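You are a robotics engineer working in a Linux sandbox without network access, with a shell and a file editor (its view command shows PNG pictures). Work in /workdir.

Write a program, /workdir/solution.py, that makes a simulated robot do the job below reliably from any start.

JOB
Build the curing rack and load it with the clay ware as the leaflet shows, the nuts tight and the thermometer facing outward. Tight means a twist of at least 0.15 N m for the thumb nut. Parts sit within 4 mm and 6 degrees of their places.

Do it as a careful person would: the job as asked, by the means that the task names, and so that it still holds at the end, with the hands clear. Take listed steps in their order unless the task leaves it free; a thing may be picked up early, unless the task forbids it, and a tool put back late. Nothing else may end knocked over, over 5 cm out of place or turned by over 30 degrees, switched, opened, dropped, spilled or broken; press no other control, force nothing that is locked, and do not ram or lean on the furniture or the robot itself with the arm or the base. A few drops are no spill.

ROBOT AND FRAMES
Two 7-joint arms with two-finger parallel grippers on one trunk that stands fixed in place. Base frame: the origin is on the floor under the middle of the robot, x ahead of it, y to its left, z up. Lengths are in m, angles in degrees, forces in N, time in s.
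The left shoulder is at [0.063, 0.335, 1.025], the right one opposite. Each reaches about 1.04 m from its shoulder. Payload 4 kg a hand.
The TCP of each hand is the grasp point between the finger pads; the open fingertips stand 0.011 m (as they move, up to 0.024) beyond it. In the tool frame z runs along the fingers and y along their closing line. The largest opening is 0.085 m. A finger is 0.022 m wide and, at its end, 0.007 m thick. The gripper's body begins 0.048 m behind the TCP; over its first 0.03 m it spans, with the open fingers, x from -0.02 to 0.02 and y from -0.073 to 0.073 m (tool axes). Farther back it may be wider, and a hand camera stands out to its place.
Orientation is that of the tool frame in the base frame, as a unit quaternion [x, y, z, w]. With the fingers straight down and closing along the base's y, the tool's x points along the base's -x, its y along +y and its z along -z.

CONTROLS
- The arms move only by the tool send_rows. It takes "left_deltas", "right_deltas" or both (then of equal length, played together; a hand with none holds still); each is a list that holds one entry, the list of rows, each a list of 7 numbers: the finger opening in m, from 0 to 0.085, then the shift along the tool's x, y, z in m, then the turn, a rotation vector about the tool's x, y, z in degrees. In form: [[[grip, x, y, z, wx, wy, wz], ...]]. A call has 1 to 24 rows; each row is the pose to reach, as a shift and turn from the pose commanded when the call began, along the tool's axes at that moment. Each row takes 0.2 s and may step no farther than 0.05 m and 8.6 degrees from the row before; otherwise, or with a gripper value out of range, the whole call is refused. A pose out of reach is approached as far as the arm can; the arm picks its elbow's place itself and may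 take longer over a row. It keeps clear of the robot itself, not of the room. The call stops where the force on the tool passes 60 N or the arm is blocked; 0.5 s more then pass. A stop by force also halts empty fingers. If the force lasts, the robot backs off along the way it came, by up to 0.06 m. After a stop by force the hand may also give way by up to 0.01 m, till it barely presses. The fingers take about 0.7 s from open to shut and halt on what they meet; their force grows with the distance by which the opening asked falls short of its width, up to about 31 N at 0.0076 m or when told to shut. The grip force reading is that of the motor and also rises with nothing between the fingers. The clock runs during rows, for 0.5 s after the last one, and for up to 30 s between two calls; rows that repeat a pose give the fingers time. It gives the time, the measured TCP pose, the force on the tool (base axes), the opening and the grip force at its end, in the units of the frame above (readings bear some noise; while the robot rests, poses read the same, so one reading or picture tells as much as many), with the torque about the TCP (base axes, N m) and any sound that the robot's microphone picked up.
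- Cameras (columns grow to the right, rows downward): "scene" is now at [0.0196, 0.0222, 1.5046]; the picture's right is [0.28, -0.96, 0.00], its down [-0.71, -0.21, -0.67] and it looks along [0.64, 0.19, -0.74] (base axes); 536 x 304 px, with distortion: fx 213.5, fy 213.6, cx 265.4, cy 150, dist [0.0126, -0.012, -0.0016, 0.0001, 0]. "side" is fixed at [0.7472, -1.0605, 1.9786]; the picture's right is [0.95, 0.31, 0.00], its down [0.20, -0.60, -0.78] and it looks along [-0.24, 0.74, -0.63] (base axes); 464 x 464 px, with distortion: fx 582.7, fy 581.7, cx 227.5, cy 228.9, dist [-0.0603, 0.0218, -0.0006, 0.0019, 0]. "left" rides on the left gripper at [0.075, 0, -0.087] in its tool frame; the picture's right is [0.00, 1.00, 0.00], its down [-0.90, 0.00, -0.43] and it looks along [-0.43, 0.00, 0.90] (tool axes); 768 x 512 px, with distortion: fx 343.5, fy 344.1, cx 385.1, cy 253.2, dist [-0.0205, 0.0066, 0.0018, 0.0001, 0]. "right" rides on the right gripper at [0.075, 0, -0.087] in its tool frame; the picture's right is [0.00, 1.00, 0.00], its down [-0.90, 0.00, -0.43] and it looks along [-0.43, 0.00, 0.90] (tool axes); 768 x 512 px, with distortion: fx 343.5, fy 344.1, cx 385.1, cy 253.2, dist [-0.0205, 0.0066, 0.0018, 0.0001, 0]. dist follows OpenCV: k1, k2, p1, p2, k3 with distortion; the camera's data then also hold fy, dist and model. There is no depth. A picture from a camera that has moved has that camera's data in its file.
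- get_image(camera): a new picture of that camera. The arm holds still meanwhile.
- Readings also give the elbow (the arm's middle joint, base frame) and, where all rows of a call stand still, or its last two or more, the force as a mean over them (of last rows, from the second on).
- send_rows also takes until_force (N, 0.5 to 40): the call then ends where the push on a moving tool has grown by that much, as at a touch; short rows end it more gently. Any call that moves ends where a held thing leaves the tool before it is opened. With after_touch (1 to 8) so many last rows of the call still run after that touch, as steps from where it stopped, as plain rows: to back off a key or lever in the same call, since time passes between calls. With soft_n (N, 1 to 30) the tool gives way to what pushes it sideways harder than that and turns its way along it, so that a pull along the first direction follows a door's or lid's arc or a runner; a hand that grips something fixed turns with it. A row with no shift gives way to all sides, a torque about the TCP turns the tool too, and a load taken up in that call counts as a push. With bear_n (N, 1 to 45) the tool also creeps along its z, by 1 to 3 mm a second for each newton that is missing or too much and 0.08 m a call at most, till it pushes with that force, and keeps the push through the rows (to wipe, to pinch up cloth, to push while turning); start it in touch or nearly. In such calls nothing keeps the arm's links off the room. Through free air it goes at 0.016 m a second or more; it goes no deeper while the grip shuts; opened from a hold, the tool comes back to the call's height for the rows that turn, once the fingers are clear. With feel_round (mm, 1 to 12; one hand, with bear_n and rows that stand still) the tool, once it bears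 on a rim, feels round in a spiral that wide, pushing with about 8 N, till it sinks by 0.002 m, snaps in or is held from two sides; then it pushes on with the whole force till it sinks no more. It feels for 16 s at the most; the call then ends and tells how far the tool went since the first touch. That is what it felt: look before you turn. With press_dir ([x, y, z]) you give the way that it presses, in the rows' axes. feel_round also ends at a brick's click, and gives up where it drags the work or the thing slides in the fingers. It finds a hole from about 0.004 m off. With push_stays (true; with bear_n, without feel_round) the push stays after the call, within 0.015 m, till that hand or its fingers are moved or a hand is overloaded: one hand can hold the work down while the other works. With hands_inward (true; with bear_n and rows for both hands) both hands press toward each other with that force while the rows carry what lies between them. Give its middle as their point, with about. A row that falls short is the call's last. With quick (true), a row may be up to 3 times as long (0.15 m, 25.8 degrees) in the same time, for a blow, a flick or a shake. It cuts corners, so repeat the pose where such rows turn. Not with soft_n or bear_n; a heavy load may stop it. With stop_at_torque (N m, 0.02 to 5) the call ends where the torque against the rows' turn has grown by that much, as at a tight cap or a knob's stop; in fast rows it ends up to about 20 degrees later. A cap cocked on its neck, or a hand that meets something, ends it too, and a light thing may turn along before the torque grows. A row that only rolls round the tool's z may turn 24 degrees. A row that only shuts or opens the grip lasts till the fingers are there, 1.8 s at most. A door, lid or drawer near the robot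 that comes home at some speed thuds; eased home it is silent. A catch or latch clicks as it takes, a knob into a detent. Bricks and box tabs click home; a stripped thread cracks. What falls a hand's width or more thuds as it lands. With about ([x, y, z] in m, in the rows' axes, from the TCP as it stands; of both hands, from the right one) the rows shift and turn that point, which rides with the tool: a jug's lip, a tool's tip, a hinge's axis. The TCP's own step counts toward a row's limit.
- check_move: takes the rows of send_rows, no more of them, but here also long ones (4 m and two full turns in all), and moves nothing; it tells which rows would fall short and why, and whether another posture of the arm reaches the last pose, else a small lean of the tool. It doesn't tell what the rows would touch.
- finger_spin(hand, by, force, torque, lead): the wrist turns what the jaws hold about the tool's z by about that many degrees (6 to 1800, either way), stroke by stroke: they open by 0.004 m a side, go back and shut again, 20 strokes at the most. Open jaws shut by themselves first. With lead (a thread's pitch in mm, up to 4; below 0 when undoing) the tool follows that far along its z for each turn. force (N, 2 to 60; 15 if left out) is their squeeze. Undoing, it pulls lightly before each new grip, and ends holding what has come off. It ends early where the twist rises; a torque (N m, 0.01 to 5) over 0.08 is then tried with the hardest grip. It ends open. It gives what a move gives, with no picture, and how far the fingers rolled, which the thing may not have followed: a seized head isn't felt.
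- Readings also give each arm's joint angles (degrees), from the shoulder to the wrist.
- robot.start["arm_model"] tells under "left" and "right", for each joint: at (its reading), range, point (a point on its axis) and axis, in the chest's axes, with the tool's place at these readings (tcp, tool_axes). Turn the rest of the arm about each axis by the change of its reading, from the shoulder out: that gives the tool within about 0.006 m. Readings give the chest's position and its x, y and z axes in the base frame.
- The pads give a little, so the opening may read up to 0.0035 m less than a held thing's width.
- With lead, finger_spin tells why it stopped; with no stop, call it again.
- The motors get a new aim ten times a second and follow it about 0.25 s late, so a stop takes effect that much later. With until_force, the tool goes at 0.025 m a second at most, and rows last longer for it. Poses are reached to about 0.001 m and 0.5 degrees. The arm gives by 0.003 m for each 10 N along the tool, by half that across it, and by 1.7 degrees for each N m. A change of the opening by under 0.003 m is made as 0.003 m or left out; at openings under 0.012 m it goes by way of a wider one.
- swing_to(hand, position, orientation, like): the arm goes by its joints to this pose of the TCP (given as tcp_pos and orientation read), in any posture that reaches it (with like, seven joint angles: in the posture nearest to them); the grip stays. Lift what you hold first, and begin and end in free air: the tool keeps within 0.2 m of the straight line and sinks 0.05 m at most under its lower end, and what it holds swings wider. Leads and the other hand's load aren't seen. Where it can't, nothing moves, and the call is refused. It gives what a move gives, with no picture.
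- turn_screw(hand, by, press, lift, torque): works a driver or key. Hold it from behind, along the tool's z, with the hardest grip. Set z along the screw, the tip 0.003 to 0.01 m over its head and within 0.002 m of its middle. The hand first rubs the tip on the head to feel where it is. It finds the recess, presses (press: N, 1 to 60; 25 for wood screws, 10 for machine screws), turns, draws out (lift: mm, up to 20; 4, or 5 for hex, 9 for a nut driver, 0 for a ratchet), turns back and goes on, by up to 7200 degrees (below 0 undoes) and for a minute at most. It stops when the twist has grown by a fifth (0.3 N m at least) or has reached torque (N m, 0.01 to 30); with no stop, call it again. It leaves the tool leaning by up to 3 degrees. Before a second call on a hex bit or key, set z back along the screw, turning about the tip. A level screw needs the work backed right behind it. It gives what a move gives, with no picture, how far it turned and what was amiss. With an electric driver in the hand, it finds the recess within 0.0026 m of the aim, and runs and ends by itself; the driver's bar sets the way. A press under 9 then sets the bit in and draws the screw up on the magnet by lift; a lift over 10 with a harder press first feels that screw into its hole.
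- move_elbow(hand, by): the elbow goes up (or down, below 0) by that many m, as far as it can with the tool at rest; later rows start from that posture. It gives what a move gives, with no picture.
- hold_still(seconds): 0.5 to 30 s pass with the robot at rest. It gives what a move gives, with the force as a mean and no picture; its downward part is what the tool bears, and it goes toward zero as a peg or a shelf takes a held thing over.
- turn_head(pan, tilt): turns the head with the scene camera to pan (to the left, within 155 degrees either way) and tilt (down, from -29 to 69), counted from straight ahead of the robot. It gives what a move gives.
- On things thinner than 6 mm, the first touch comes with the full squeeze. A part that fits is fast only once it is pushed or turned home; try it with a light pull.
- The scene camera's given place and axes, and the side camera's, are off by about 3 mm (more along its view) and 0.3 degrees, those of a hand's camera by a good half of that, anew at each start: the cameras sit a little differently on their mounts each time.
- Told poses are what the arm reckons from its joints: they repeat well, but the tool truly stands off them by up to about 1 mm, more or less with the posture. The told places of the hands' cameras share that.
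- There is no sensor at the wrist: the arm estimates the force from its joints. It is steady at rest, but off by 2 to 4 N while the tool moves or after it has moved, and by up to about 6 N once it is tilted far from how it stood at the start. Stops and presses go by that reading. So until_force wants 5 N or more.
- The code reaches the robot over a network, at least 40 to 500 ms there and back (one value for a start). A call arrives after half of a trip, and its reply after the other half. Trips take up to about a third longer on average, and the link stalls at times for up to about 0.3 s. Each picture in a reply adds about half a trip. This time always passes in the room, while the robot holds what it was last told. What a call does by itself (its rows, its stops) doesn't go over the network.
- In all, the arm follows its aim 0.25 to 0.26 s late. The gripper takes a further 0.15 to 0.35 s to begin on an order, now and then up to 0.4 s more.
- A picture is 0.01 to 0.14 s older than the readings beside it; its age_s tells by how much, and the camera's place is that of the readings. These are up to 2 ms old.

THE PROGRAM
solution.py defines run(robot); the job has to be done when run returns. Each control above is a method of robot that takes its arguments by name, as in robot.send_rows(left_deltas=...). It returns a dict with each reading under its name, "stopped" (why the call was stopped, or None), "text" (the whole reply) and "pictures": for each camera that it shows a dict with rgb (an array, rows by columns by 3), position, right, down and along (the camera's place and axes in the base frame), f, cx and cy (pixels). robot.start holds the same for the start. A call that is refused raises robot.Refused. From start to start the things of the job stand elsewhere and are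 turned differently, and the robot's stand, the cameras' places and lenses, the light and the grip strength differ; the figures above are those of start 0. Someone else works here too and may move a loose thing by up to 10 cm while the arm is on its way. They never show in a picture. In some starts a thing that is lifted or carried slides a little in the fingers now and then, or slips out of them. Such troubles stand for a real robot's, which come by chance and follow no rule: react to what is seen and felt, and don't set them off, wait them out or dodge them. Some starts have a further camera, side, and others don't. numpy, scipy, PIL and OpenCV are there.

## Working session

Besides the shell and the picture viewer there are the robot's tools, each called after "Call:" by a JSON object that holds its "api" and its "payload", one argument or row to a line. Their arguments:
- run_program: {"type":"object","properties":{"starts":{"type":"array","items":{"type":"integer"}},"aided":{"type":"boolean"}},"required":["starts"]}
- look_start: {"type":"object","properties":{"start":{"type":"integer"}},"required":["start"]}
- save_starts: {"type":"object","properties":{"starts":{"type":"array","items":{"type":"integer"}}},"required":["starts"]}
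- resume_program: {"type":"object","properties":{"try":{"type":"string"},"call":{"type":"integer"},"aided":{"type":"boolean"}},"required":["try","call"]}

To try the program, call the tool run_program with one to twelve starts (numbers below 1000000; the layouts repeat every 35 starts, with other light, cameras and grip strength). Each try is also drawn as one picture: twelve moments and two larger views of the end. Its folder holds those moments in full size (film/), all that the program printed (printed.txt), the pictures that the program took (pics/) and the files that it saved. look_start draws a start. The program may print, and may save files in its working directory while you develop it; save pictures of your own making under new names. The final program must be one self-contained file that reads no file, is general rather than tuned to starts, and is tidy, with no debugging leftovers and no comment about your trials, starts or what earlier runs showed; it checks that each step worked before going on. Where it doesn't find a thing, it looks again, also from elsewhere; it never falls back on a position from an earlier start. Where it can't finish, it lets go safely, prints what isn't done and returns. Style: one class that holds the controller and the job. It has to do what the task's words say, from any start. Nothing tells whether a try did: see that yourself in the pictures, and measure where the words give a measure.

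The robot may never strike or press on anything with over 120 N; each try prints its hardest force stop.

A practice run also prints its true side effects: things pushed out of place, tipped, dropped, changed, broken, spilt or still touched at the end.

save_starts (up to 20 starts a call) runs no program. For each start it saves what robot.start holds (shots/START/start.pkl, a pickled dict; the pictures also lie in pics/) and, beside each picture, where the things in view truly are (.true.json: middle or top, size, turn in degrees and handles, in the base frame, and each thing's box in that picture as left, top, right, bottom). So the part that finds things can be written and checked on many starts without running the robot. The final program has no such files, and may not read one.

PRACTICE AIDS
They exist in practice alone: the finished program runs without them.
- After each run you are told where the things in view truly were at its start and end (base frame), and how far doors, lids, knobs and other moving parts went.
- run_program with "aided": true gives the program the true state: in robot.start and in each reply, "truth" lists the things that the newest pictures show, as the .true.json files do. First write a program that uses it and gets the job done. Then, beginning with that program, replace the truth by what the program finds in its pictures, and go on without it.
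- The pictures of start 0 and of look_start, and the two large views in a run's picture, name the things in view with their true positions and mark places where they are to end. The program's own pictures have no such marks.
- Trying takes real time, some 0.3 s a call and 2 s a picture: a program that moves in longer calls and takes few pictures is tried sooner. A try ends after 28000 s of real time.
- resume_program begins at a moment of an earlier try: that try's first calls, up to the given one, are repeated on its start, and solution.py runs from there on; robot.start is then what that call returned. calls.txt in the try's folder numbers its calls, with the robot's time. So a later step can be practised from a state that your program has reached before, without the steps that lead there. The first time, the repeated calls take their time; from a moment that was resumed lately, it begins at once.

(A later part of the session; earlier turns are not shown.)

```bash
cd /workdir && cat src/p2.py
```

```text
# ------------------------------------------------------------------- pictures


def make_view(picture, opening=None, mount=np.eye(4)):
    """A picture, undistorted, with its projection; for a hand's camera also the hand at this opening."""
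    told = shift(*picture["position"])
    told[:3, :3] = Rotation.from_matrix(np.array([picture["right"], picture["down"], picture["along"]]).T).as_matrix()
    lens = np.array([[picture["f"], 0, picture["cx"]], [0, picture.get("fy", picture["f"]), picture["cy"]], [0, 0, 1]])
    rgb = np.ascontiguousarray(picture["rgb"][..., :3], np.float32)
    maps = cv2.initUndistortRectifyMap(lens, np.array(picture.get("dist", [0] * 5), float), None, lens,
                                       rgb.shape[1::-1], cv2.CV_32FC1)
    rgb = cv2.GaussianBlur(cv2.remap(rgb, *maps, cv2.INTER_CUBIC, borderMode=cv2.BORDER_REPLICATE), (0, 0), 0.7)
    view = Record(rgb=np.maximum(rgb, 0), lens=lens, projection=lens @ inverse(told @ mount)[:3],
                  eye=(told @ mount)[:3, 3], tool=told @ inverse(CAMERA), maps={})
    view.dx, view.dy = (cv2.Sobel(view.rgb, -1, i, 1 - i, scale=0.125) for i in (1, 0))
    view.hand = [] if opening is None else [thing(hand_kind(round(opening * 1000)), view.tool)]
    view.clear, view.changed = uncovered(view, view.hand), None
    return view


def project(view, points):
    image = points @ view.projection[:, :3].T + view.projection[:, 3]
    return image[..., :2] / np.maximum(image[..., 2:], 0.005)


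def sample(image, pixels):
    """Values of an image at a two-dimensional array of pixels; zero outside it."""
    return cv2.remap(image, np.clip(pixels, -9, 9999).astype(np.float32), None, cv2.INTER_LINEAR)


def uncovered(view, parts):
    """The mask of the pixels that none of the parts covers."""
    mask = np.zeros(view.rgb.shape[:2], np.uint8)
    mask[4:-4, 4:-4] = 1
    for part in parts:
        for piece in part.kind.solids:
            outline = cv2.convexHull(project(view, carry(part.pose, piece.points)).clip(-9999, 9999).astype(np.int32))
            cv2.fillConvexPoly(mask, outline, 0)
            cv2.polylines(mask, [outline], True, 0, 9)
    return mask


def changes(view, earlier):
    """The mask of the pixels around which a view differs from an earlier one from the same place."""
    planes = [(one.projection @ shift(z=BOARD))[:, [0, 1, 3]] for one in (view, earlier)]
    before = cv2.warpPerspective(earlier.rgb, planes[0] @ inverse(planes[1]), view.rgb.shape[1::-1],
                                 borderMode=cv2.BORDER_REPLICATE)
    now, before = (np.log(cv2.GaussianBlur(rgb, (0, 0), 0.8) + 25) for rgb in (view.rgb, before))
    now -= np.median((now - before)[::4, ::4], axis=(0, 1))
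    excess = now - np.clip(now, cv2.erode(before, None), cv2.dilate(before, None))
    return view.clear * cv2.dilate((cv2.blur(norm(excess), (9, 9)) > 0.04).astype(np.uint8), np.ones((7, 7)))


def novelty(views, part):
    """From 1 where the views show a change all along the part's length to -1 where they show none; 0 out of sight."""
    spine = carry(part.pose, np.linspace(0.1, 1.9, 12)[:, None] * part.kind.middle)
    changed = seen = np.zeros(12, bool)
    for view in views:
        pixels = project(view, spine)[None]
        seen, changed = seen | (sample(view.clear, pixels) > 0), changed | (sample(view.changed, pixels) > 0)
    return np.mean(2.0 * changed - seen)


def camera_mount(views):
    """How a hand's camera sits off its told place, from the edges of the open fingers."""
    edges = np.vstack([np.c_[np.linspace(a, b, 49)[np.linspace(1, 47, n).round().astype(int)],
                             np.tile(np.subtract(b, a), (n, 1))] for a, b, n in FINGER_EDGES]) / 1000
    edges = np.vstack([edges, edges * [1, -1, 1, -1, 1, -1]])
    spread = np.array([0.001, 0.001, 0.002, 0.09, 0.09, 0.09, 0.3])

    def mount(x):
        return shift(*x[:3]) @ turn(*x[3:6])

    def pixels(x, ahead=0.0):
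        image = carry(inverse(CAMERA @ mount(x)), edges[:, :3] + ahead * edges[:, 3:]) @ views[0].lens.T
        return image[:, :2] / image[:, 2:]

    def rises(view, x, steps):
        places = pixels(x)[:, None] + steps[:, None] * normals[:, None]
        return sample(view.dx, places).mean(2) * normals[:, :1] + sample(view.dy, places).mean(2) * normals[:, 1:]

    x, rows = np.zeros(7), np.arange(len(edges))
    normals = (pixels(x, 0.01) - pixels(x))[:, ::-1] * [1, -1]
    normals /= norm(normals)[:, None]
    slopes = np.stack([((pixels(1e-4 * way) - pixels(x)) * normals).sum(1) / 1e-4 for way in np.eye(7)[:3]])
    profiles = np.mean([rises(view, x, np.arange(-40, 40.1, 0.5)).clip(0, 10) for view in views], 0)
    grid = np.array(list(itertools.product(*[np.arange(-r, r + 0.1, 0.4) / 1000 for r in (5, 5, 8)])))
    x[:3] = grid[profiles[rows, (2 * (grid @ slopes + 40)).round().astype(int).clip(0, 160)].sum(1).argmax()]
    for reach in (2.5, 1.5):
        steps, start = np.arange(-reach - 0.5, reach + 0.6, 0.5), pixels(x)
        profiles = np.array([rises(view, x, steps) for view in views])
        best = profiles[..., 1:-1].argmax(2) + 1
        a, b, c = (np.take_along_axis(profiles, best[..., None] + i, 2)[..., 0] for i in (-1, 0, 1))
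        offsets, sure = steps[best] + 0.25 * (a - c) / np.minimum(a - 2 * b + c, -1e-6), (b > 2.5) & (b >= a) & (b >= c)
        x = least_squares(lambda y: np.r_[(((pixels(y) - start) * normals).sum(1) + y[6] - offsets)[sure],
                                          np.tile(0.1 * y / spread, 40 * len(views))],
                          x, loss="cauchy", f_scale=0.4, x_scale=spread).x
    return mount(x)


def hidden(eye, points, part, margin=0.0):
    """Which points the part, grown by the margin, hides from the eye."""
    def nearby(body):
        along = np.clip(((body.middle - local) * sight).sum(1) / (sight * sight).sum(1), 0, 1)
        return np.flatnonzero(norm(local + along[:, None] * sight - body.middle) < body.radius + abs(margin))

    back = inverse(part.pose)
    local = carry(back, points)
    sight = carry(back, eye) - local
    near, found = nearby(part.kind), np.zeros(len(points), bool)
    if len(near):
        normals, offsets = part.kind.planes[:, :3].T, part.kind.planes[:, 3] - margin
        rate = sight[near] @ normals + 1e-12
        cross = -(local[near] @ normals + offsets) / rate
        enter = np.maximum.reduceat(np.where(rate < 0, cross, 0), part.kind.first_planes, 1).clip(0)
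        found[near] = (enter < np.minimum.reduceat(np.where(rate > 0, cross, 1), part.kind.first_planes, 1)).any(1)
    return found


def silhouette(view, points, count):
    """Evenly spaced points of the outline of a convex cloud, each with the outline's direction."""
    pixels = project(view, points).astype(np.float32)
    order = cv2.convexHull(pixels, returnPoints=False)[:, 0]
    order = np.r_[order, order[0]]
    length = np.r_[0, np.cumsum(norm(np.diff(pixels[order], axis=0)))]
    count = int(np.clip(min(length[-1] / 4, norm(np.diff(points[order], axis=0)).sum() / 0.0025), 8, count))
    steps = ((np.arange(count) + 0.5) * length[-1] / count + [[0], [-1.5], [1.5]]) % (length[-1] + 1e-6)
    here, before, after = np.stack([np.interp(steps, length, points[order, i]) for i in range(3)], 2)
    return np.hstack([here, (after - before) / (norm(after - before)[:, None] + 1e-12)])


def visible_edges(view, parts, others=None):
    """Points on the parts' edges that the camera sees, and the edges' normals in the picture.

    With others given, what these, the hand and the picture's border hide is left out as well."""
    edges = []
    for part in parts:
        drawn, skins = part.kind.edges, [piece.skin for piece in part.kind.solids if piece.skin is not None]
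        edges.append(np.hstack([carry(part.pose, drawn[:, :3]), drawn[:, 3:] @ part.pose[:3, :3].T]))
        edges += [silhouette(view, carry(part.pose, skin), 64) for skin in skins]
    edges = np.vstack(edges)
    points = edges[:, :3]
    pixels = project(view, points)
    along = project(view, points + 1e-4 * edges[:, 3:]) - pixels
    seen = norm(along) > 0.02 * 1e-4 * view.lens[0, 0] / norm(points - view.eye)
    blockers = [(part, -0.0005) for part in parts]
    if others is not None:
        seen &= ((pixels > 5) & (pixels < np.array(view.rgb.shape[1::-1]) - 6)).all(1)
        blockers += [(part, 0.001) for part in view.hand + others]
    for part, margin in blockers:
        if seen.any():
            seen[seen] = ~hidden(view.eye, points[seen], part, margin)
    along = along[seen] / norm(along[seen])[:, None]
    return points[seen], np.c_[along[:, 1], -along[:, 0]]


def nearest_edges(view, points, normals, reach):
    """For each point, how many pixels along its normal the best picture edge lies, and its strength."""
    steps = np.arange(-reach - 0.5, reach + 0.6, 0.5)
    pixels = project(view, points)[:, None] + steps[:, None] * normals[:, None]
    dx, dy = sample(view.dx, pixels), sample(view.dy, pixels)
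    nx, ny = normals[:, 0, None, None], normals[:, 1, None, None]
    across, aside = norm(dx * nx + dy * ny), norm(dy * nx - dx * ny)
    inner = across[:, 1:-1]
    peak = (inner >= across[:, 2:]) & (inner > across[:, :-2]) & (aside[:, 1:-1] < 0.6 * inner)
    merit = peak * np.sqrt(inner) * np.exp(-(steps[1:-1] / reach) ** 2)
    rows, best = np.arange(len(points)), merit.argmax(1) + 1
    a, b, c = (across[rows, best + i] for i in (-1, 0, 1))
    return steps[best] + 0.25 * (a - c) / np.minimum(a - 2 * b + c, -1e-6), b * peak.any(1)


def fit(views, parts, others, freedom, reaches=(5, 3, 2, 2), pivot=None, focus=1.0, start=np.eye(4)):
    """Moves the parts as one body onto the pictures' edges, beginning with the motion start.

    freedom is the likely size of the shift along and the turn about each axis of the pivot; edges farther from
    it than focus count less. Returns the motion, its quality (0 to about 2) and the share of edges in view."""
    def equations(view, reach):
        points, normals = visible_edges(view, moved(parts, motion), others)
        if len(points) < 8:
            return np.zeros((0, 8))
        offsets, strength = nearest_edges(view, points, normals, reach)
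        pixels, arms = project(view, points), points - centre
        ways = [pivot[:3, i] for i in range(3)] + [np.cross(pivot[:3, i], arms) for i in range(3)]
        slopes = np.stack([((project(view, points + 1e-5 * way) - pixels) * normals).sum(1) for way in ways], 1)
        return np.c_[slopes * scale / 1e-5, offsets, np.minimum(strength / 8, 1) / (1 + (norm(arms) / focus) ** 2)]

    def rating(view):
        group = moved(parts, motion)
        points, normals = visible_edges(view, group, others)
        if len(points) < 8:
            return 0.0, 0.0
        offsets, strength = nearest_edges(view, points, normals, 2)
        match = np.mean(np.minimum(strength / 4, 1) * (abs(offsets) < 1.2))
        likeness = scan(view, group[0], points, normals, np.zeros((1, 3)), 1.5)[0]
        return match + likeness, len(points) / max(len(visible_edges(view, group)[0]), 1)

    pivot = shift(*carry(start, middle_of(parts[0]))[0]) if pivot is None else pivot
    scale = np.r_[freedom[:3], np.radians(freedom[3:])]
    total, motion = np.zeros(6), start
    for reach in reaches:
        centre = carry(motion @ inverse(start), pivot[:3, 3])
        rows = np.vstack([equations(view, reach) for view in views])
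        if not len(rows):
            break
        slopes, offsets, trust, step = rows[:, :6], rows[:, 6], rows[:, 7], np.zeros(6)
        for spread in (reach, reach / 2, reach / 4, reach / 4):
            weighted = slopes.T * trust / (1 + ((offsets - slopes @ step) / spread) ** 2)
            step = np.linalg.solve(weighted @ slopes + np.eye(6), weighted @ offsets - total)
        total += step
        motion = pivot @ shift(*(total * scale)[:3]) @ turn(*np.degrees(total * scale)[3:]) @ inverse(pivot) @ start
    quality, share = np.mean([rating(view) for view in views], 0)
    return Record(motion=motion, quality=quality, share=share)


def best_of(results):
    return max(results, key=lambda result: result.quality)


def direction_map(view, blur):
    """Edge directions as doubled angles, so that texture averages out; and where the view is clear."""
    if blur not in view.maps:
        xx, yy, xy = ((a * b) @ np.ones(3, np.float32) for a, b in
                      ((view.dx, view.dx), (view.dy, view.dy), (view.dx, view.dy)))
        weight = view.clear / (xx + yy + 30)
        layers = cv2.merge([(xx - yy) * weight, 2 * xy * weight, view.clear.astype(np.float32)])
        view.maps[blur] = cv2.GaussianBlur(layers, (0, 0), blur)
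    return view.maps[blur]


def tint_map(view, tint):
    """How well each pixel has the tint (0 to 1) against the picture's usual colour; and where the view is clear."""
    if tint not in view.maps:
        logs = np.log(view.rgb + 6)
        usual = np.median(logs[::4, ::4][view.clear[::4, ::4] > 0], axis=0)
        red, green, blue = cv2.split(logs - usual.astype(np.float32))
        value = {"dark": (-0.5 - green) / 0.5,
                 "blue": (blue - red - 0.45) / 0.3,
                 "brass": (green - blue - 0.3) / 0.3,
                 "steel": np.minimum((blue - red + 0.15) / 0.4, (green + 0.8) / 0.3)}[tint]
        view.maps[tint] = cv2.merge([np.clip(value, 0, 1) * view.clear, view.clear.astype(np.float32)])
    return view.maps[tint]


def scan(view, part, points, normals, offsets, blur):
    """How well the picture shows these edges, and the part's tint within its outline, at each of the offsets."""
    moves = (view.projection[:, :3] @ offsets.T).astype(np.float32)[:, None]

    def values(image, places):
        u, v, w = (view.projection[:, :3] @ places.T + view.projection[:, 3:]).astype(np.float32)[..., None] + moves
        w = 1 / np.maximum(w, 0.02)
        return cv2.remap(image, u * w, v * w, cv2.INTER_LINEAR)

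    found, (nx, ny) = values(direction_map(view, blur), points), normals.T.astype(np.float32)
    score = (nx * nx - ny * ny) @ found[..., 0] + 2 * nx * ny @ found[..., 1]
    score /= np.maximum(found[..., 2].sum(0), 0.6 * len(points))
    for piece in part.kind.solids:
        if piece.tint:
            middle = carry(part.pose, piece.middle)
            spokes = silhouette(view, carry(part.pose, piece.points), 12)[:, :3] - middle
            sums = [values(tint_map(view, piece.tint), middle + length * spokes).sum(0).T
                    for length in (0.7, 1.15 + 0.004 / norm(spokes)[:, None])]
            inside, outside = (tinted / np.maximum(clear, 0.4 * len(spokes)) for tinted, clear in sums)
            score += 0.6 * (inside - outside) - 1.5 * np.maximum(0.35 - inside, 0) * (part.kind is NUT)
    return score


def sightings(view, parts, guesses, half, count, blur, others=None, mask=None, plane=np.eye(4)):
    """The most promising motions of the parts in a square of the plane, up to half its side from the guessed ones.

    What the others hide is left out. With a mask, only places count where the part's middle falls on it."""
< truncated lines 271-290 >
...ide for _, other in kept):
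            kept.append((motion, points))
            if len(kept) == count:
                break
    return [motion for motion, _ in kept]


def is_large(part):
    return part.kind.radius > 0.1


def yaw_step(part):
    """How finely the part's turn about the upright has to be searched; zero where it can't be seen."""
    if part.kind.symmetry == ROUND and abs(part.pose[2, 2]) > 0.8:
        return 0.0
    return 4.0 if is_large(part) else 15.0


def locate(view, parts, others, half=0.01, sweep=0.0, start=np.eye(4)):
    """Finds parts that lie within half of where start puts them, turned about the upright by no more than sweep."""
    def search(start, half, step, count, blur, reaches):
        def merit(result):
            return result.quality - 0.3 * norm((result.motion @ inverse(start) @ pivot - pivot)[:3, 3]) / half

        seen = visible_edges(view, moved(parts, start), others)[0]
        pivot = shift(*np.vstack([seen, carry(start, middle_of(parts[0]))]).mean(0))
        guesses = [pivot @ turn(z=i * step) @ inverse(pivot) @ start for i in range(-count, count + 1)]
        results = [fit([view], parts, others, [0.004, 0.004, 0.0007, 0, 0, step], reaches, pivot, start=guess)
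                   for guess in [start] + sightings(view, parts, guesses, half, 4, blur, others)]
        return max(results, key=merit)

    step = yaw_step(parts[0])
    count = int(sweep / step) if step else 0
    if not is_large(parts[0]):
        return search(start, half, step, count, 1.5, (4, 3, 2))
    return search(search(start, half, step, count, 4.0, (6, 4, 3, 2)).motion, 0.007, 1.0, 3, 1.0, (3, 2, 2))


def find(views, parts, known, number, backdrop=()):
    """Searches the views for like groups of parts, given as one rests at the origin. Returns rated motions.

    Places are left out where nothing has changed or, if that isn't known, where known things are seen,
    other than those of the backdrop's kinds."""
    part, large = parts[0], is_large(parts[0])
    period = 360 / part.kind.symmetry if abs(part.pose[2, 2]) > 0.8 else 360
    yaws = np.arange(0, period, yaw_step(part) * (1 if large else 1.5)) if yaw_step(part) else [0]
    half, count, blur, reaches = (0.5, 4, 4.0, (6, 4, 2)) if large else (0.05, 10, 1.5, (3, 2))
    tiles = [(0.5, 0.1)] if large else list(itertools.product(np.arange(0.25, 0.9, 0.1), np.arange(-0.6, 0.8, 0.1)))
    rough = []
    for view in views:
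        mask = uncovered(view, view.hand + [other for other in known if all(other.kind is not one for one in backdrop)])
        shown = [tile for tile in tiles if large or mask_meets(view, mask, middle_of(part) + (*tile, 0), half)]
        guesses = [shift(*tile) @ turn(z=yaw) for tile in shown for yaw in yaws]
        mask = mask if view.changed is None else view.changed
        for guess in sightings(view, parts, guesses, half, count, blur, mask=mask) if shown else []:
            result = fit([view], parts, known, [0.004, 0.004, 0, 0, 0, yaw_step(part)], reaches, start=guess)
            rough.append((result.quality * min(2 * result.share, 1), result.motion))
    rated = []
    for _, guess in apart(rough, part, 0.01)[:2 * number + 3]:
        results = [locate(view, parts, known, 0.008, min(period / 2, 8 if large else 45), guess) for view in views
                   if mask_meets(view, view.clear, carry(guess, middle_of(part))[0], 0)]
        results = [result for result in results if result.share > 0.5]
        if results:
            rated.append((sum(result.quality for result in results) / (len(results) + 0.2), best_of(results).motion))
    return apart(rated, part, part.kind.radius * 0.6)


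def find_leaflet(scene, views):
    """The leaflet's stand as the head sees it, measured more closely where a hand's view shows enough of it."""
    leaflet = [thing(LEAFLET, shift(z=COUNTER))]
    guesses = [shift(0.6, 0.1) @ turn(z=yaw) for yaw in range(-20, 21, 4)]
    motion = best_of(locate(scene, leaflet, [], 0.03, 4, guess)
                     for guess in sightings(scene, leaflet, guesses, 0.3, 8, 4.0)).motion
    for view in views:
        result = fit([view], leaflet, [], [0.008, 0.008, 0, 0, 0, 1.5], (12, 8, 4, 2), start=motion)
        if result.share > 0.2 and result.quality > 1.2:
            motion = result.motion
    return moved(leaflet, motion)


def mask_meets(view, mask, middle, half):
    """Whether some of a level square around the middle falls on the mask."""
    points = middle + np.array(list(itertools.product((-half, 0, half), (-half, 0, half), (0,))))
    return sample(mask, project(view, points)[None]).any()


def apart(rated, part, distance):
    """The rated motions, best first, without those that put the part near a better one."""
    kept = []
    for rating, motion in sorted(rated, key=lambda pair: -pair[0]):
        if all(displacement(part, inverse(other) @ motion) > distance for _, other in kept):
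            kept.append((rating, motion))
    return kept


def turned_to(part, turned):
    """The motion that gives the part this turn and leaves the middle of its main body in place."""
    middle = part.kind.solids[0].middle
    return shift(*carry(part.pose, middle)[0]) @ turned @ shift(*-middle) @ inverse(part.pose)


def grounded(part, turned, level, view):
    """The motion that gives the part this turn and takes it along the line of sight until it rests on the level."""
    motion, sight = turned_to(part, turned), middle_of(part) - view.eye
    return shift(*(sight * (level - lowest(moved([part], motion)[0])) / sight[2])) @ motion


def resting(views, parts, others, turned, level, half):
    """Measures parts that rest on a level with about this turn."""
    sweep = yaw_step(thing(parts[0].kind, turned))
    result = locate(views[-1], parts, others, half, sweep, grounded(parts[0], turned, level, views[0]))
    if len(views) == 1:
        return result
    return fit(views, parts, others, [0.002, 0.002, 0.0007, 0, 0, sweep / 4], start=result.motion)


def leaning(views, parts, others, start, spread=8):
    """Measures parts in any attitude near the start. A nut's underside has faint edges, which is allowed for."""
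    part = parts[0]
    result = fit(views, parts, others, [0.005, 0.005, 0.005, spread, spread, spread * (part.kind.symmetry != ROUND)],
                 (6, 5, 4, 3, 2, 2), start @ part.pose @ shift(*part.kind.middle), start=start)
    eyes = carry(inverse(result.motion @ part.pose), [view.eye for view in views])
    result.quality += 0.18 * (part.kind is NUT) * np.mean(eyes[:, 2] < -0.2 * norm(eyes))
    return result


def toppled(views, part, others, levels, half, tumbled):
    """Measures a fallen post or thermometer: flat on one of the levels, else aslant as far as the views show it.

    If it may have tumbled, one view is searched for all its attitudes, and two for its depth in the first."""
    axis, sight, starts = part.pose[:3, 2], middle_of(part) - views[0].eye, []
    if tumbled and len(views) == 1:
        guesses = [grounded(part, turn(z=yaw) @ turn(*rotation_vector(pose)), levels[0], views[0])
                   for pose in part.kind.lying + part.kind.aslant for yaw in range(0, 360, 10)]
        starts = sightings(views[0], [part], guesses, half, 12, 1.5, others)
    elif tumbled:
        plane = np.eye(4)
        plane[:3, :3] = np.linalg.qr(np.c_[sight, axis, np.cross(sight, axis)])[0]
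        guesses = [turned_to(part, turn(*lean * plane[:3, 2]) @ turn(*rotation_vector(part.pose)) @ turn(z=roll))
                   for lean in range(-60, 61, 6) for roll in (0, 30, -30)]
        starts = sightings(views[-1], [part], guesses, 0.04, 12, 1.5, others, plane=plane)
    if tumbled or abs(axis[2]) > 0.01:
        starts += [np.eye(4), locate(views[-1], [part], others, half, yaw_step(part)).motion]
    results = [leaning(views, [part], others, start) for start in starts]
    aslant = best_of([Record(motion=np.eye(4), quality=0)] + results)
    rough = moved([part], aslant.motion)[0]
    flats = [turn(z=bearing(rough.pose[:3, 2]) - bearing(pose[:3, 2])) @ turn(*rotation_vector(pose))
             for pose in part.kind.lying]
    flat = max(flats, key=lambda one: one[:3, 1] @ rough.pose[:3, 1])
    levels = levels if starts else [lowest(part)]
    result = best_of(resting(views, [rough], others, flat, level, half) for level in levels)
    result.motion = result.motion @ aslant.motion
    result = aslant if aslant.quality > result.quality + 0.2 / len(views) else result
    if part.kind is POST:
        result.motion = post_as_gripped(views, result.motion @ part.pose, others) @ inverse(part.pose)
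    return result


def propped(view, deck):
    """Rated poses in which the deck may lean on the rack, about where it is known to be but at any height."""
    tilts = [turn(y=angle) for angle in range(-24, 25, 8)] + [turn(x=angle) for angle in (-24, -12, 12, 24)]
    guesses = [shift(*deck.pose[:2, 3], COUNTER + height) @ turn(z=heading(deck.pose) + yaw) @ tilt @ inverse(deck.pose)
               for height in (0.04, 0.065, 0.09, 0.115) for yaw in range(-24, 25, 4) for tilt in tilts]
    results = [fit([view], [deck], [], [0.01, 0.01, 0.01, 8, 8, 4], (12, 8, 6, 4, 3, 2, 2), start=start)
               for start in sightings(view, [deck], guesses, 0.1, 10, 4.0)]
    return [(result.quality, result.motion @ deck.pose) for result in results if result.share > 0.5]


def post_as_gripped(views, pose, others):
    """A fallen post's pose with a face upward, as the pads will roll it, and the stud at the end that shows one."""
    def evidence(one):
        results = [fit([view], [thing(TIP, one)], others + [thing(BAR, one)], [0.0005] * 3 + [0] * 3, (2, 2))
                   for view in views]
        return sum(result.quality - 0.6 for result in results if result.share)

    pose = shift(*pose[:3, 3]) @ turn(z=bearing(pose[:3, 2])) @ turn(y=angle_between(pose[:3, 2], UP))
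    other = pose @ shift(z=SHOULDER) @ turn(x=180)
    return other if evidence(other) > evidence(pose) + 0.2 else pose


def at_rest(views, parts, others, levels, tumbled=False):
    """Measures parts that rest near their poses: upright on one of the levels, else aslant or fallen.

    A round part that may have tumbled is tried with its axis in all directions."""
    def stand(level):
        return resting(views, parts, others, turn(z=heading(part.pose)), level, half)

    def lean(start, spread=8):
        return leaning(views, parts, others, start, spread)

    part, half = parts[0], 0.028 if tumbled and len(views) == 1 else 0.012
    if part.kind.holder:
        standing = part.pose[2, 2] > 0.99
        results = [stand(level) for level in levels if standing or tumbled]
        if not standing or tumbled and not part.base and best_of(results).quality < 1.5:
            results.append(toppled(views, part, others, levels, half, tumbled))
        return best_of(results)
    starts = (np.eye(4), locate(views[-1], parts, others, half, yaw_step(part)).motion) if is_fallen(part) else ()
    fallen = [lean(start) for start in starts]
    if fallen and not tumbled:
        return best_of(fallen)
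    upright = best_of(map(stand, levels))
    free = best_of(fallen or [lean(upright.motion), lean(np.eye(4))])
    if tumbled and part.kind.symmetry == ROUND:
        rough = moved(parts, best_of([upright, free]).motion)[0]
        turns = [turn(z=yaw) @ turn(y=tilt) for tilt, step in zip(range(0, 181, 30), (360, 60, 36, 30, 36, 60, 360))
                 for yaw in range(0, 360, step)]
        free = best_of([free] + [lean(turned_to(rough, one) @ rough.pose @ inverse(part.pose), 12) for one in turns])
        free = best_of([free, lean(free.motion)])
    slant = np.radians(angle_between((free.motion @ part.pose)[:3, 2], UP)) * part.kind.radius
    plain = slant > (0.004 if len(views) > 1 or is_large(part) else 0.007)
    return free if plain and free.quality > upright.quality + 0.05 else upright


def dial_side(view, part):
    """1 if the thermometer's face lies as its pose says, -1 if on the other side, 0 if the view can't tell."""
    def grey(radius):
        return sample(view.rgb, project(view, circle(radius, disc)[:, :3])[None])[0].mean(1)

    eye = carry(inverse(part.pose @ DIAL), view.eye)[0]
    disc = part.pose @ DIAL @ shift(z=0.007 * np.sign(eye[2]))
    if norm(eye) > 0.3 or abs(eye[2]) < 0.45 * norm(eye) or not mask_meets(view, view.clear, disc[:3, 3], 0):
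        return 0
    hub = min(grey(radius).min() for radius in (0.0005, 0.0015, 0.0025)) < 0.85 * np.median(grey(0.007))
    return int(np.sign(eye[2])) * (1 if hub else -1)


def in_hand(view, part):
    """Measures a held part, which may have slid from the pose in which it was taken. Returns the motion."""
    def merit(result):
        slide = norm(carry(result.motion - np.eye(4), carry(part.pose, part.kind.points))).max()
        return result.quality - min(25 * slide, 0.3)

    pivot = view.tool @ shift(z=fingertip(part.kind.width) - 0.01)
    firm = fit([view], [part], [], [0.0006, 0.0004, 0.0006, 0.3, 0.7, 0.3], (4, 3, 2, 2), pivot)
    angles = (0, -3, 3) if is_large(part) else (0, -5, 5, -10, 10, -16, 16)
    pitches = [pivot @ turn(y=angle) @ inverse(pivot) for angle in angles]
    slips = sightings(view, [part], pitches, 0.014, 12, 1.5, [], plane=view.tool @ turn(x=90))
    starts = [(pitch, (8, 5, 3, 2, 2)) for pitch in pitches] + [(slip, (4, 3, 2, 2)) for slip in slips]
    loose = max((fit([view], [part], [], [0.002, 0.0004, 0.002, 0.5, 3, 1], reaches, pivot, start=start)
                 for start, reaches in starts), key=merit)
    return (loose if is_large(part) or merit(loose) > merit(firm) + 0.16 else firm).motion


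def post_pitch(view, part):
    """Measures how a held post, whose foot is at a known height, has swung between the pads. Returns the motion."""
    def rated(angle):
        result = fit([bare], [post], [], [0.0006, 0.0004, 0.0003, 0.3, 0.7, 0.3], (3, 2, 2) if angle else (4, 3, 2, 2),
                     pad, start=pad @ turn(y=angle) @ inverse(pad))
        result.quality -= min(0.02 * abs(angle), 0.16) + 0.004 * abs(angle)
        return result

    bare = Record(**dict(vars(view), hand=[], clear=uncovered(view, []), maps={}))
    post = thing(HELD_POST, max(part.pose @ POST.spins, key=lambda pose: pose[:3, 1] @ view.tool[:3, 1]))
    pad = shift(*carry(view.tool, (fingertip(POST.width) - 0.01) * UP)[0]) @ turn(z=heading(view.tool))
    return best_of(map(rated, range(-14, 15))).motion


def stem_swing(view, part):
    """How far a held thermometer has rolled between the pads, which only its stem shows. Returns the motion."""
    pivot, stem, case = part.pose @ DIAL, thing(STEM, part.pose), thing(CASE, part.pose)
    result = best_of(fit([view], [stem], [case], [0, 0, 0, 1.5, 0, 2], (3, 2, 2), pivot,
                         start=pivot @ turn(z=roll) @ inverse(pivot)) for roll in range(-12, 13, 3))
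    return result.motion if result.quality > 0.8 else np.eye(4)
```

```bash
cd /workdir && sed -n 1,400p src/p4.py
```

```text
# ------------------------------------------------------------------------ job

LOOKOUTS = {"left": [(0.42, 0.12), (0.42, 0.46), (0.62, 0.46)], "right": [(0.42, -0.2), (0.6, -0.3)]}
SEARCH_SPOTS = list(itertools.product((0.35, 0.6), (-0.45, -0.2, 0.05, 0.3, 0.55)))
STOCK = [(PAN, 1, "left"), (DECK, 1, "left"), (POT, 3, "right"), (BEAKER, 3, "right"), (NUT, 4, "right"),
         (POST, 4, "left"), (THERMOMETER, 1, "right")]
LIKELY, SURE, CLEAR = 0.75, 0.95, 1.3  # qualities of a fit: worth a closer look, seen, seen beyond mistake
TOUCH, PULL = 6.0, 14.0                # N
TIGHT = 0.2                            # N m, with a margin over what is asked
LEAD = 0.001 / 360                     # how far a nut sinks for each degree


class Job:
    """The controller and the job. A step that fails raises RuntimeError and is tried anew."""

    def __init__(self, robot):
        self.robot, self.state = robot, dict(robot.start)
        self.opening = {hand: 0.085 for hand in SIDES}
        self.mount = {hand: np.eye(4) for hand in SIDES}
        self.things, self.seats, self.load = [], [], None
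        self.failed, self.vain_searches, self.earlier = [], 0, {}

    # -------------------------------------------------------------- controller

    def order(self, control, **arguments):
        """Calls a control and keeps its readings. Returns why it stopped, if it did."""
        try:
            reply = getattr(self.robot, control)(**arguments)
        except self.robot.Refused as refusal:
            raise RuntimeError(f"{control} was refused: {refusal}") from refusal
        self.state.update(reply)
        if self.load:
            self.load.part.pose = self.tool(self.load.hand) @ inverse(self.load.grip)
        return reply["stopped"]

    def tool(self, hand):
        pose = shift(*self.state[hand + "_tcp_pos"])
        pose[:3, :3] = Rotation.from_quat(self.state[hand + "_orientation"]).as_matrix()
        return pose

    def is_free(self, hand):
        return not self.load or self.load.hand != hand

    def is_parked(self, hand):
        return norm(self.tool(hand)[:3, 3] - parking(hand)[:3, 3]) < 0.03

    def send(self, hand, rows, **options):
        return self.order("send_rows", **{hand + "_deltas": [np.asarray(rows, float).tolist()]}, **options)

    def follow(self, hand, path, **options):
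        """Moves the tool through the poses. Returns why it stopped, if it did."""
        path = list(path)
        while path:
            back, last, rows = inverse(self.tool(hand)), np.zeros(6), []
            while path and len(rows) < 23 and norm(last[3:]) < 110:
                pose = back @ path[0]
                step = np.r_[pose[:3, 3], rotation_vector(pose)] - last
                excess = max(norm(step[:3]) / 0.045, norm(step[3:]) / 8.4, 1)
                last = last + step / excess
                rows += [[self.opening[hand], *last]] * int(abs(step).max() > 1e-6 or not rows)
                path = path[1:] if excess == 1 else path
            stopped = self.send(hand, rows + rows[-1:] * (not path), **options)
            if stopped:
                return stopped
        return None

    def body(self, hand):
        """The hand and its load in the tool frame."""
        load = [] if self.is_free(hand) else [thing(self.load.part.kind, inverse(self.load.grip))]
        return hand_body(max(self.state[hand + "_width"], self.opening[hand])) + load

    def rise(self, hand, height, **options):
        start = self.tool(hand)
        goal = within_reach(hand, stand_off(start, self.body(hand), height, self.things))
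        return self.follow(hand, glide(hand, start, goal, 0.012), **options)

    def touch(self, hand, depth):
        """Lowers the tool slowly, by depth at most. Tells whether it met something."""
        steps = np.linspace(0, -depth, int(np.clip(depth / 0.0015, 2, 23)) + 1)[1:]
        return bool(self.follow(hand, [shift(z=z) @ self.tool(hand) for z in steps], until_force=TOUCH))

    def jaws(self, hand, opening):
        self.opening[hand] = opening
        self.send(hand, [[opening] + [0] * 6] * 2)

    def roll(self, hand, angle, axis, sink=0.0, **options):
        """Turns the hand clockwise about the upright through the axis point. Returns why it stopped, if it did."""
        start = self.tool(hand)
        if tilt_of(start) < 4:
            steps = np.linspace(0, 1, int(abs(angle) / (12 if options else 23)) + 2)[1:]
            rows = [[self.opening[hand], 0, 0, sink * t, 0, 0, angle * t] for t in steps]
            return self.send(hand, rows + rows[-1:], **options)
        steps = np.linspace(0, 1, int(abs(angle) / 7) + 2)[1:]
        return self.follow(hand, [shift(*axis[:2], -sink * t) @ turn(z=-angle * t) @ shift(*-axis[:2]) @ start
                                  for t in steps], **options)

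    def swing(self, hand, goal):
        """Goes by the joints to a pose high above the counter, with the elbow up; where it can't, nothing moves."""
        with suppress(RuntimeError):
            self.order("swing_to", hand=hand, position=goal[:3, 3].tolist(), like=joint_angles(hand, goal).tolist(),
                       orientation=Rotation.from_matrix(goal[:3, :3]).as_quat().tolist())

    def drive(self, hand, goal):
        """Goes to the goal over everything in the way, feeling ahead where it is tight. Tells whether it got there."""
        body, obstacles = self.body(hand), self.besides([self.load.part] if self.load else [])
        start, end = (stand_off(pose, body, 0, obstacles) for pose in (self.tool(hand), goal))
        low = not self.is_free(hand) and self.load.part.kind is not DECK and self.load.part.kind is not POST
        room, path = route(hand, start, end, body, obstacles, low)
        stopped = self.follow(hand, [start, *path, within_reach(hand, end), within_reach(hand, goal)],
                              **({"until_force": PULL} if room < 0.002 else {}))
        self.check_load()
        if stopped:
            raise RuntimeError(f"the {hand} arm was stopped on its way: {stopped}")
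        miss = inverse(self.tool(hand)) @ within_reach(hand, goal)
        return norm(miss[:3, 3]) < 0.008 and norm(rotation_vector(miss)) < 3

    def move(self, hand, goal):
        """Brings the tool to the goal. A swing on the way sets the arm's posture right."""
        far = norm(goal[:2, 3] - self.tool(hand)[:2, 3]) > 0.15 or abs(self.state[hand + "_joint angles"][2]) > 40
        if not (far and self.is_free(hand)) and self.drive(hand, goal):
            return
        self.drive(hand, aloft(hand, self.tool(hand)))
        self.swing(hand, aloft(hand, goal))
        if not self.drive(hand, goal):
            raise RuntimeError(f"the {hand} arm doesn't reach its goal")

    def travel(self, hand, goal):
        """Brings the tool to the goal, with the other arm put aside."""
        for other in SIDES:
            if other != hand and not self.is_parked(other):
                self.move(other, parking(other))
        self.move(hand, goal)

    def holds(self):
        return abs(self.state[self.load.hand + "_width"] - self.load.part.kind.width) < 0.007

    def check_load(self):
        if self.load and not self.holds():
            raise RuntimeError(f"the {self.load.part.kind.name} is not in the fingers as it should be")

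    def picture(self, camera):
        return self.robot.get_image(camera=camera)["pictures"][camera]

    def look(self, hand):
        return make_view(self.picture(hand), self.state[hand + "_width"], self.mount[hand])

    def look_down(self, x, y):
        """A view from high above a place, by the nearest free hand."""
        hand = min(filter(self.is_free, SIDES), key=lambda one: norm(wrist_of(one, overlook(x, y))))
        self.opening[hand] = 0.085
        self.travel(hand, within_reach(hand, overlook(x, y)))
        return self.look(hand)

    def look_at(self, part, suits=lambda way: True):
        """A close view of a part by a free hand, from a direction that suits."""
        options = [(strain(hand, tool) + self.is_parked(hand), hand, tool) for hand in filter(self.is_free, SIDES)
                   for tool in viewpoints(hand, part) if suits((tool @ CAMERA)[:3, 3] - middle_of(part))]
        for cost, hand, tool in sorted(options, key=lambda option: option[0]):
            if cost < np.inf and crowding(tool, POT, self.things, 0.01) < np.inf \
                    and not blindness(tool, middle_of(part), 0, self.besides(self.family(part))):
                self.opening[hand] = 0.085
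                self.travel(hand, tool)
                return self.look(hand)
        return None

    # ------------------------------------------------------------ what is where

    def every(self, kind_of):
        return [part for part in self.things if part.kind is kind_of]

    def besides(self, parts):
        return [other for other in self.things if all(other is not part for part in parts)]

    def family(self, part):
        """The part and all that is joined with it."""
        def root(one):
            return root(one.base) if one.base else one
        return [part] + [other for other in self.besides([part]) if root(other) is root(part)]

    def displace(self, part, motion):
        for member in self.family(part):
            member.pose = motion @ member.pose

    def survey(self):
        """Calibrates the hands' cameras and finds all parts."""
        for hand in SIDES:
            self.swing(hand, parking(hand))
        scene, views = make_view(self.picture("scene")), {}
        for hand, lookouts in LOOKOUTS.items():
            pictures = []
            for x, y in lookouts:
                self.travel(hand, overlook(x, y))
                pictures.append(self.picture(hand))
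            self.mount[hand] = camera_mount([make_view(picture) for picture in pictures])
            views[hand] = [make_view(picture, 0.085, self.mount[hand]) for picture in pictures]
        self.things += find_leaflet(scene, views["left"] + views["right"])
        missing = []
        for kind_of, number, side in STOCK:
            number -= self.collect(views[side], kind_of, number, SURE)
            number -= self.collect(views["left"] + views["right"], kind_of, number, LIKELY) if number else 0
            missing += [thing(kind_of, shift(0.6, 0.35 * SIDES[side])) for _ in range(number)]
        for part in missing:
            self.things.append(part)
            self.seek(part)

    def collect(self, views, kind_of, number, least):
        """Adds up to so many parts of a kind that the views show standing. Returns their number."""
        pose = shift(z=COUNTER if kind_of is PAN else BOARD)
        group = [thing(one, pose) for one in (kind_of, kind_of.holder) if one]
        rated = find(views, group, self.things, number)[:number]
        found = [moved(group, motion) for rating, motion in rated if rating > least]
        for parts in found:
            parts[0].base = parts[1] if kind_of.holder else None
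            self.things += parts
        return len(found)

    def levels(self, part):
        """The heights on which a part may stand at its place."""
        if part.base:
            return [BOARD]
        hosts = [host for host in self.every(PAN) + self.every(DECK) if not is_large(part) and is_over(part, host)]
        levels = [host.pose[2, 3] + (FLOOR if host.kind is PAN else PLATE) for host in hosts] or [COUNTER, BOARD]
        return levels + [lowest(part)] * int(min(abs(lowest(part) - level) for level in levels) > 0.008)

    def examine(self, views, part, tumbled=False):
        """Measures a part that rests about where it is known to be. Tells whether it is there."""
        group = self.family(part)
        result = at_rest(views, group, self.besides(group), self.levels(part), tumbled)
        part.quality = result.quality
        if result.quality < SURE or result.share < 0.25:
            return False
        self.displace(part, result.motion)
        if is_fallen(part):
            part.pose = shift(z=max(COUNTER - lowest(part), 0)) @ part.pose
        if part.kind is THERMOMETER and dial_side(views[-1], part) < 0:
            part.pose = part.pose @ turn(z=180)
        return True

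    def inspect(self, part, views=()):
        """Examines a part closely from two directions, of which one may be given. Tells whether it is there."""
        def is_new(way):
            axis = part.pose[:3, 2] * (part.kind is POST and part.pose[2, 2] < 0.99)
            ways = [one - axis * (axis @ one) for one in (way, views[0].eye - middle_of(part))]
            return angle_between(*ways) > 28

        views = list(views) or [self.look_at(part)]
        if views[0] is None or not self.examine(views, part, True):
            return False
        second = self.look_at(part, is_new)
        return second is None or self.examine(views + [second], part, True)

    def memorise(self, kind_of):
        """Takes pictures over the way that the parts of a kind will go, so that a lost one shows as a change."""
        stock, rack = np.mean([part.pose[:2, 3] for part in self.every(kind_of)], 0), self.every(PAN)[0].pose[:2, 3]
        spots = [tuple(stock + share * (rack - stock) - (0.06, 0)) for share in (0.3, 0.85)]
        self.earlier[kind_of.name] = {spot: self.look_down(*spot) for spot in spots}

    def seek(self, part):
        """Searches for a part from above, first around where it was, and makes sure of it from close by."""
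        def promise(rating, pose):
            if any(norm(carry(pose - other, part.kind.middle))[0] < 0.015 for other in ruled_out):
                return 0.0
            return rating + (novelty(compared, thing(part.kind, pose)) - min(norm(pose[:2, 3] - last), 0.3)) / 2

        def is_found():
            twins = [other for other in self.every(part.kind) if other is not part]
            return self.inspect(part) and part.quality + 0.3 * novelty(compared, part) > CLEAR \
                and clearance([part], twins) > -0.005

        def pursue(least, number):
            for _ in range(number):
                rating, pose = max(leads, key=lambda lead: promise(*lead), default=(0.0, nowhere))
                if promise(rating, pose) > least:
                    ruled_out.append(pose)
                    self.displace(part, pose @ inverse(part.pose))
                    if is_found():
                        return True
                    self.displace(part, nowhere @ inverse(part.pose))
            return False

        if part.kind is not PAN:
            part.base = None
        last, leads, ruled_out, compared = middle_of(part)[:2], [], [], []
        nowhere = shift(*last) @ turn(z=heading(part.pose))
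        self.displace(part, nowhere @ inverse(part.pose))
        for spot, earlier in self.earlier.get(part.kind.name, {}).items():
            compared.append(self.look_down(*spot))
            compared[-1].changed = changes(compared[-1], earlier)
            leads += self.candidates(compared[-1], part)
        if pursue(SURE, 3):
            return
        spots = sorted(SEARCH_SPOTS, key=lambda spot: norm(last - spot - (0.1, 0)))
        for spot in [(max(last[0] - 0.08, 0.3), last[1])] + spots:
            leads += self.candidates(self.look_down(*spot), part)
            if pursue(SURE, 3):
                return
        if not pursue(0.6, 6):
            self.vain_searches += 1
            raise RuntimeError(f"the {part.kind.name} can't be found")

    def candidates(self, view, part):
        """The rated poses in which a view from above may show a lost part: on the counter or on the deck."""
        group, rated = self.family(part), propped(view, part) if part.kind is DECK else []
        decks = [deck for deck in self.every(DECK) if not is_large(part)]
        others = self.besides(group) + [thing(BRASS, deck.pose) for deck in decks]
        for deck, stance in itertools.product([None] + decks, [np.eye(4)] + part.kind.lying + part.kind.aslant):
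            floor = deck.pose[2, 3] + PLATE if deck else COUNTER if part.kind is PAN else BOARD
            known = [other for other in others if middle_of(other)[2] > floor - 0.02]
            stance = shift(z=floor) @ stance
            rated += [(rating, motion @ stance) for rating, motion in
                      find([view], moved(group, stance @ inverse(part.pose)), known, 1, [deck.kind] if deck else [PAN])
                      if not deck or is_over(thing(part.kind, motion @ stance), deck)]
        return [(rating, pose) for rating, pose in rated if middle_of(thing(part.kind, pose))[0] > COUNTER_EDGE]

    def level_of(self, seat):
        """The height of a seat as the rack's build gives it, which is surer than a picture's."""
        return place_of(seat)[2, 3] + COUNTER - self.every(PAN)[0].pose[2, 3]

    def measure_seat(self, view, seat):
        """Measures the rack around a seat. Tells whether it is there."""
        self.displace(seat.host, shift(z=self.level_of(seat) - place_of(seat)[2, 3]))
        guides = [seat.host] + (self.every(POST) if seat.kind is DECK else [])
        result = locate(view, guides, self.besides(guides), 0.012, 4)
        if result.quality < SURE:
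            return False
        self.displace(seat.host, result.motion)
        close = fit([view], guides, self.besides(guides), [0.002, 0.002, 0.0005, 0, 0, 0.5], (2, 2),
                    shift(*place_of(seat)[:3, 3]), 1.0 if seat.kind is DECK else 0.05)
        self.displace(seat.host, close.motion)
        return True

    def measure_load(self, view):
        """Measures how the held part sits in the fingers."""
        load = self.load
        load.part.pose = view.tool @ inverse(load.first_grip)
        load.part.pose = (post_pitch if load.gauged else in_hand)(view, load.part) @ load.part.pose
        if load.part.kind is THERMOMETER:
            load.part.pose = stem_swing(view, load.part) @ load.part.pose
        load.grip = inverse(load.part.pose) @ view.tool

    def read_dial(self, part):
        """Looks at one of the thermometer's flat sides, to learn which is the face."""
        view = self.look_at(part, lambda way: abs(way @ part.pose[:3, 1]) > 0.55 * norm(way))
        if view is None or not self.examine([view], part):
            self.seek(part)
            raise RuntimeError("the thermometer was not where it was expected")

    # ----------------------------------------------------------------- planning

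    def free_spots(self, part):
        """Places on the counter in front of the robot where the part can be set down for a while, the best first."""
        spots = [shift(x, y, COUNTER) for x in (0.33, 0.28) for y in (0, -0.08, 0.08, -0.16, 0.16)]
        return sorted(spots, key=lambda spot: -min(clearance([thing(POT, spot)], self.besides([part])), 0.04))[:4]

    def next_move(self, seat):
        """The part to take next for a seat, and the transfer: to the seat, or to a spot on the way."""
        goal = place_of(seat)
        loose = [part for part in self.every(seat.kind) if all(part is not other.part for other in self.seats)]
        part = min(loose, key=lambda one: min(10 * norm(one.pose[:2, 3] - goal[:2, 3]), one.pose[0, 3]))
        for _ in range(2):
            spots = [] if is_large(part) else self.free_spots(part)
            plan = plan_relay(part, goal, spots, self.besides([part]), self.failed)
            if plan.cost < np.inf:
                return part, plan, plan.goal is goal
            if not self.inspect(part):
                self.seek(part)
        return *self.make_room(part), False

    def make_room(self, part):
        """The pot or beaker that keeps the hands from a part, and the transfer that puts it aside."""
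        for other in sorted(self.every(POT) + self.every(BEAKER), key=lambda one: gap(one, part)):
            if other is not part and gap(other, part) < 0.03:
                spot = max(self.free_spots(other), key=lambda one: abs(one[1, 3]))
                plan = plan_transfer(other, spot, self.besides([other]), self.failed)
                if plan.cost < np.inf:
                    for seat in self.seats:
                        if seat.part is other:
                            seat.part, seat.done, other.base = None, False, None
                    return other, plan
        raise RuntimeError(f"no hand can bring the {part.kind.name} to its seat")

    # ------------------------------------------------------------- manipulation

    def pick(self, part, hand, grip):
        """Takes the part. Tells whether it could be taken as planned."""
        def feasible():
            grasp = grasp_on(part, grip)
            return norm(rotation_vector(inverse(planned) @ grasp)) < 30 and strain(hand, grasp) < np.inf \
                and crowding(grasp, kind_of, self.besides([part]), 0) < np.inf

        kind_of, planned = part.kind, grasp_on(part, grip)
        hover = stand_off(planned, hand_body(kind_of.opening), kind_of.hover, self.things)
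        self.opening[hand] = kind_of.opening
        self.failed.append((hand, planned))
        self.travel(hand, hover)
        first = self.look(hand)
        if not self.examine([first], part):
            self.seek(part)
            return False
        if not feasible():
```

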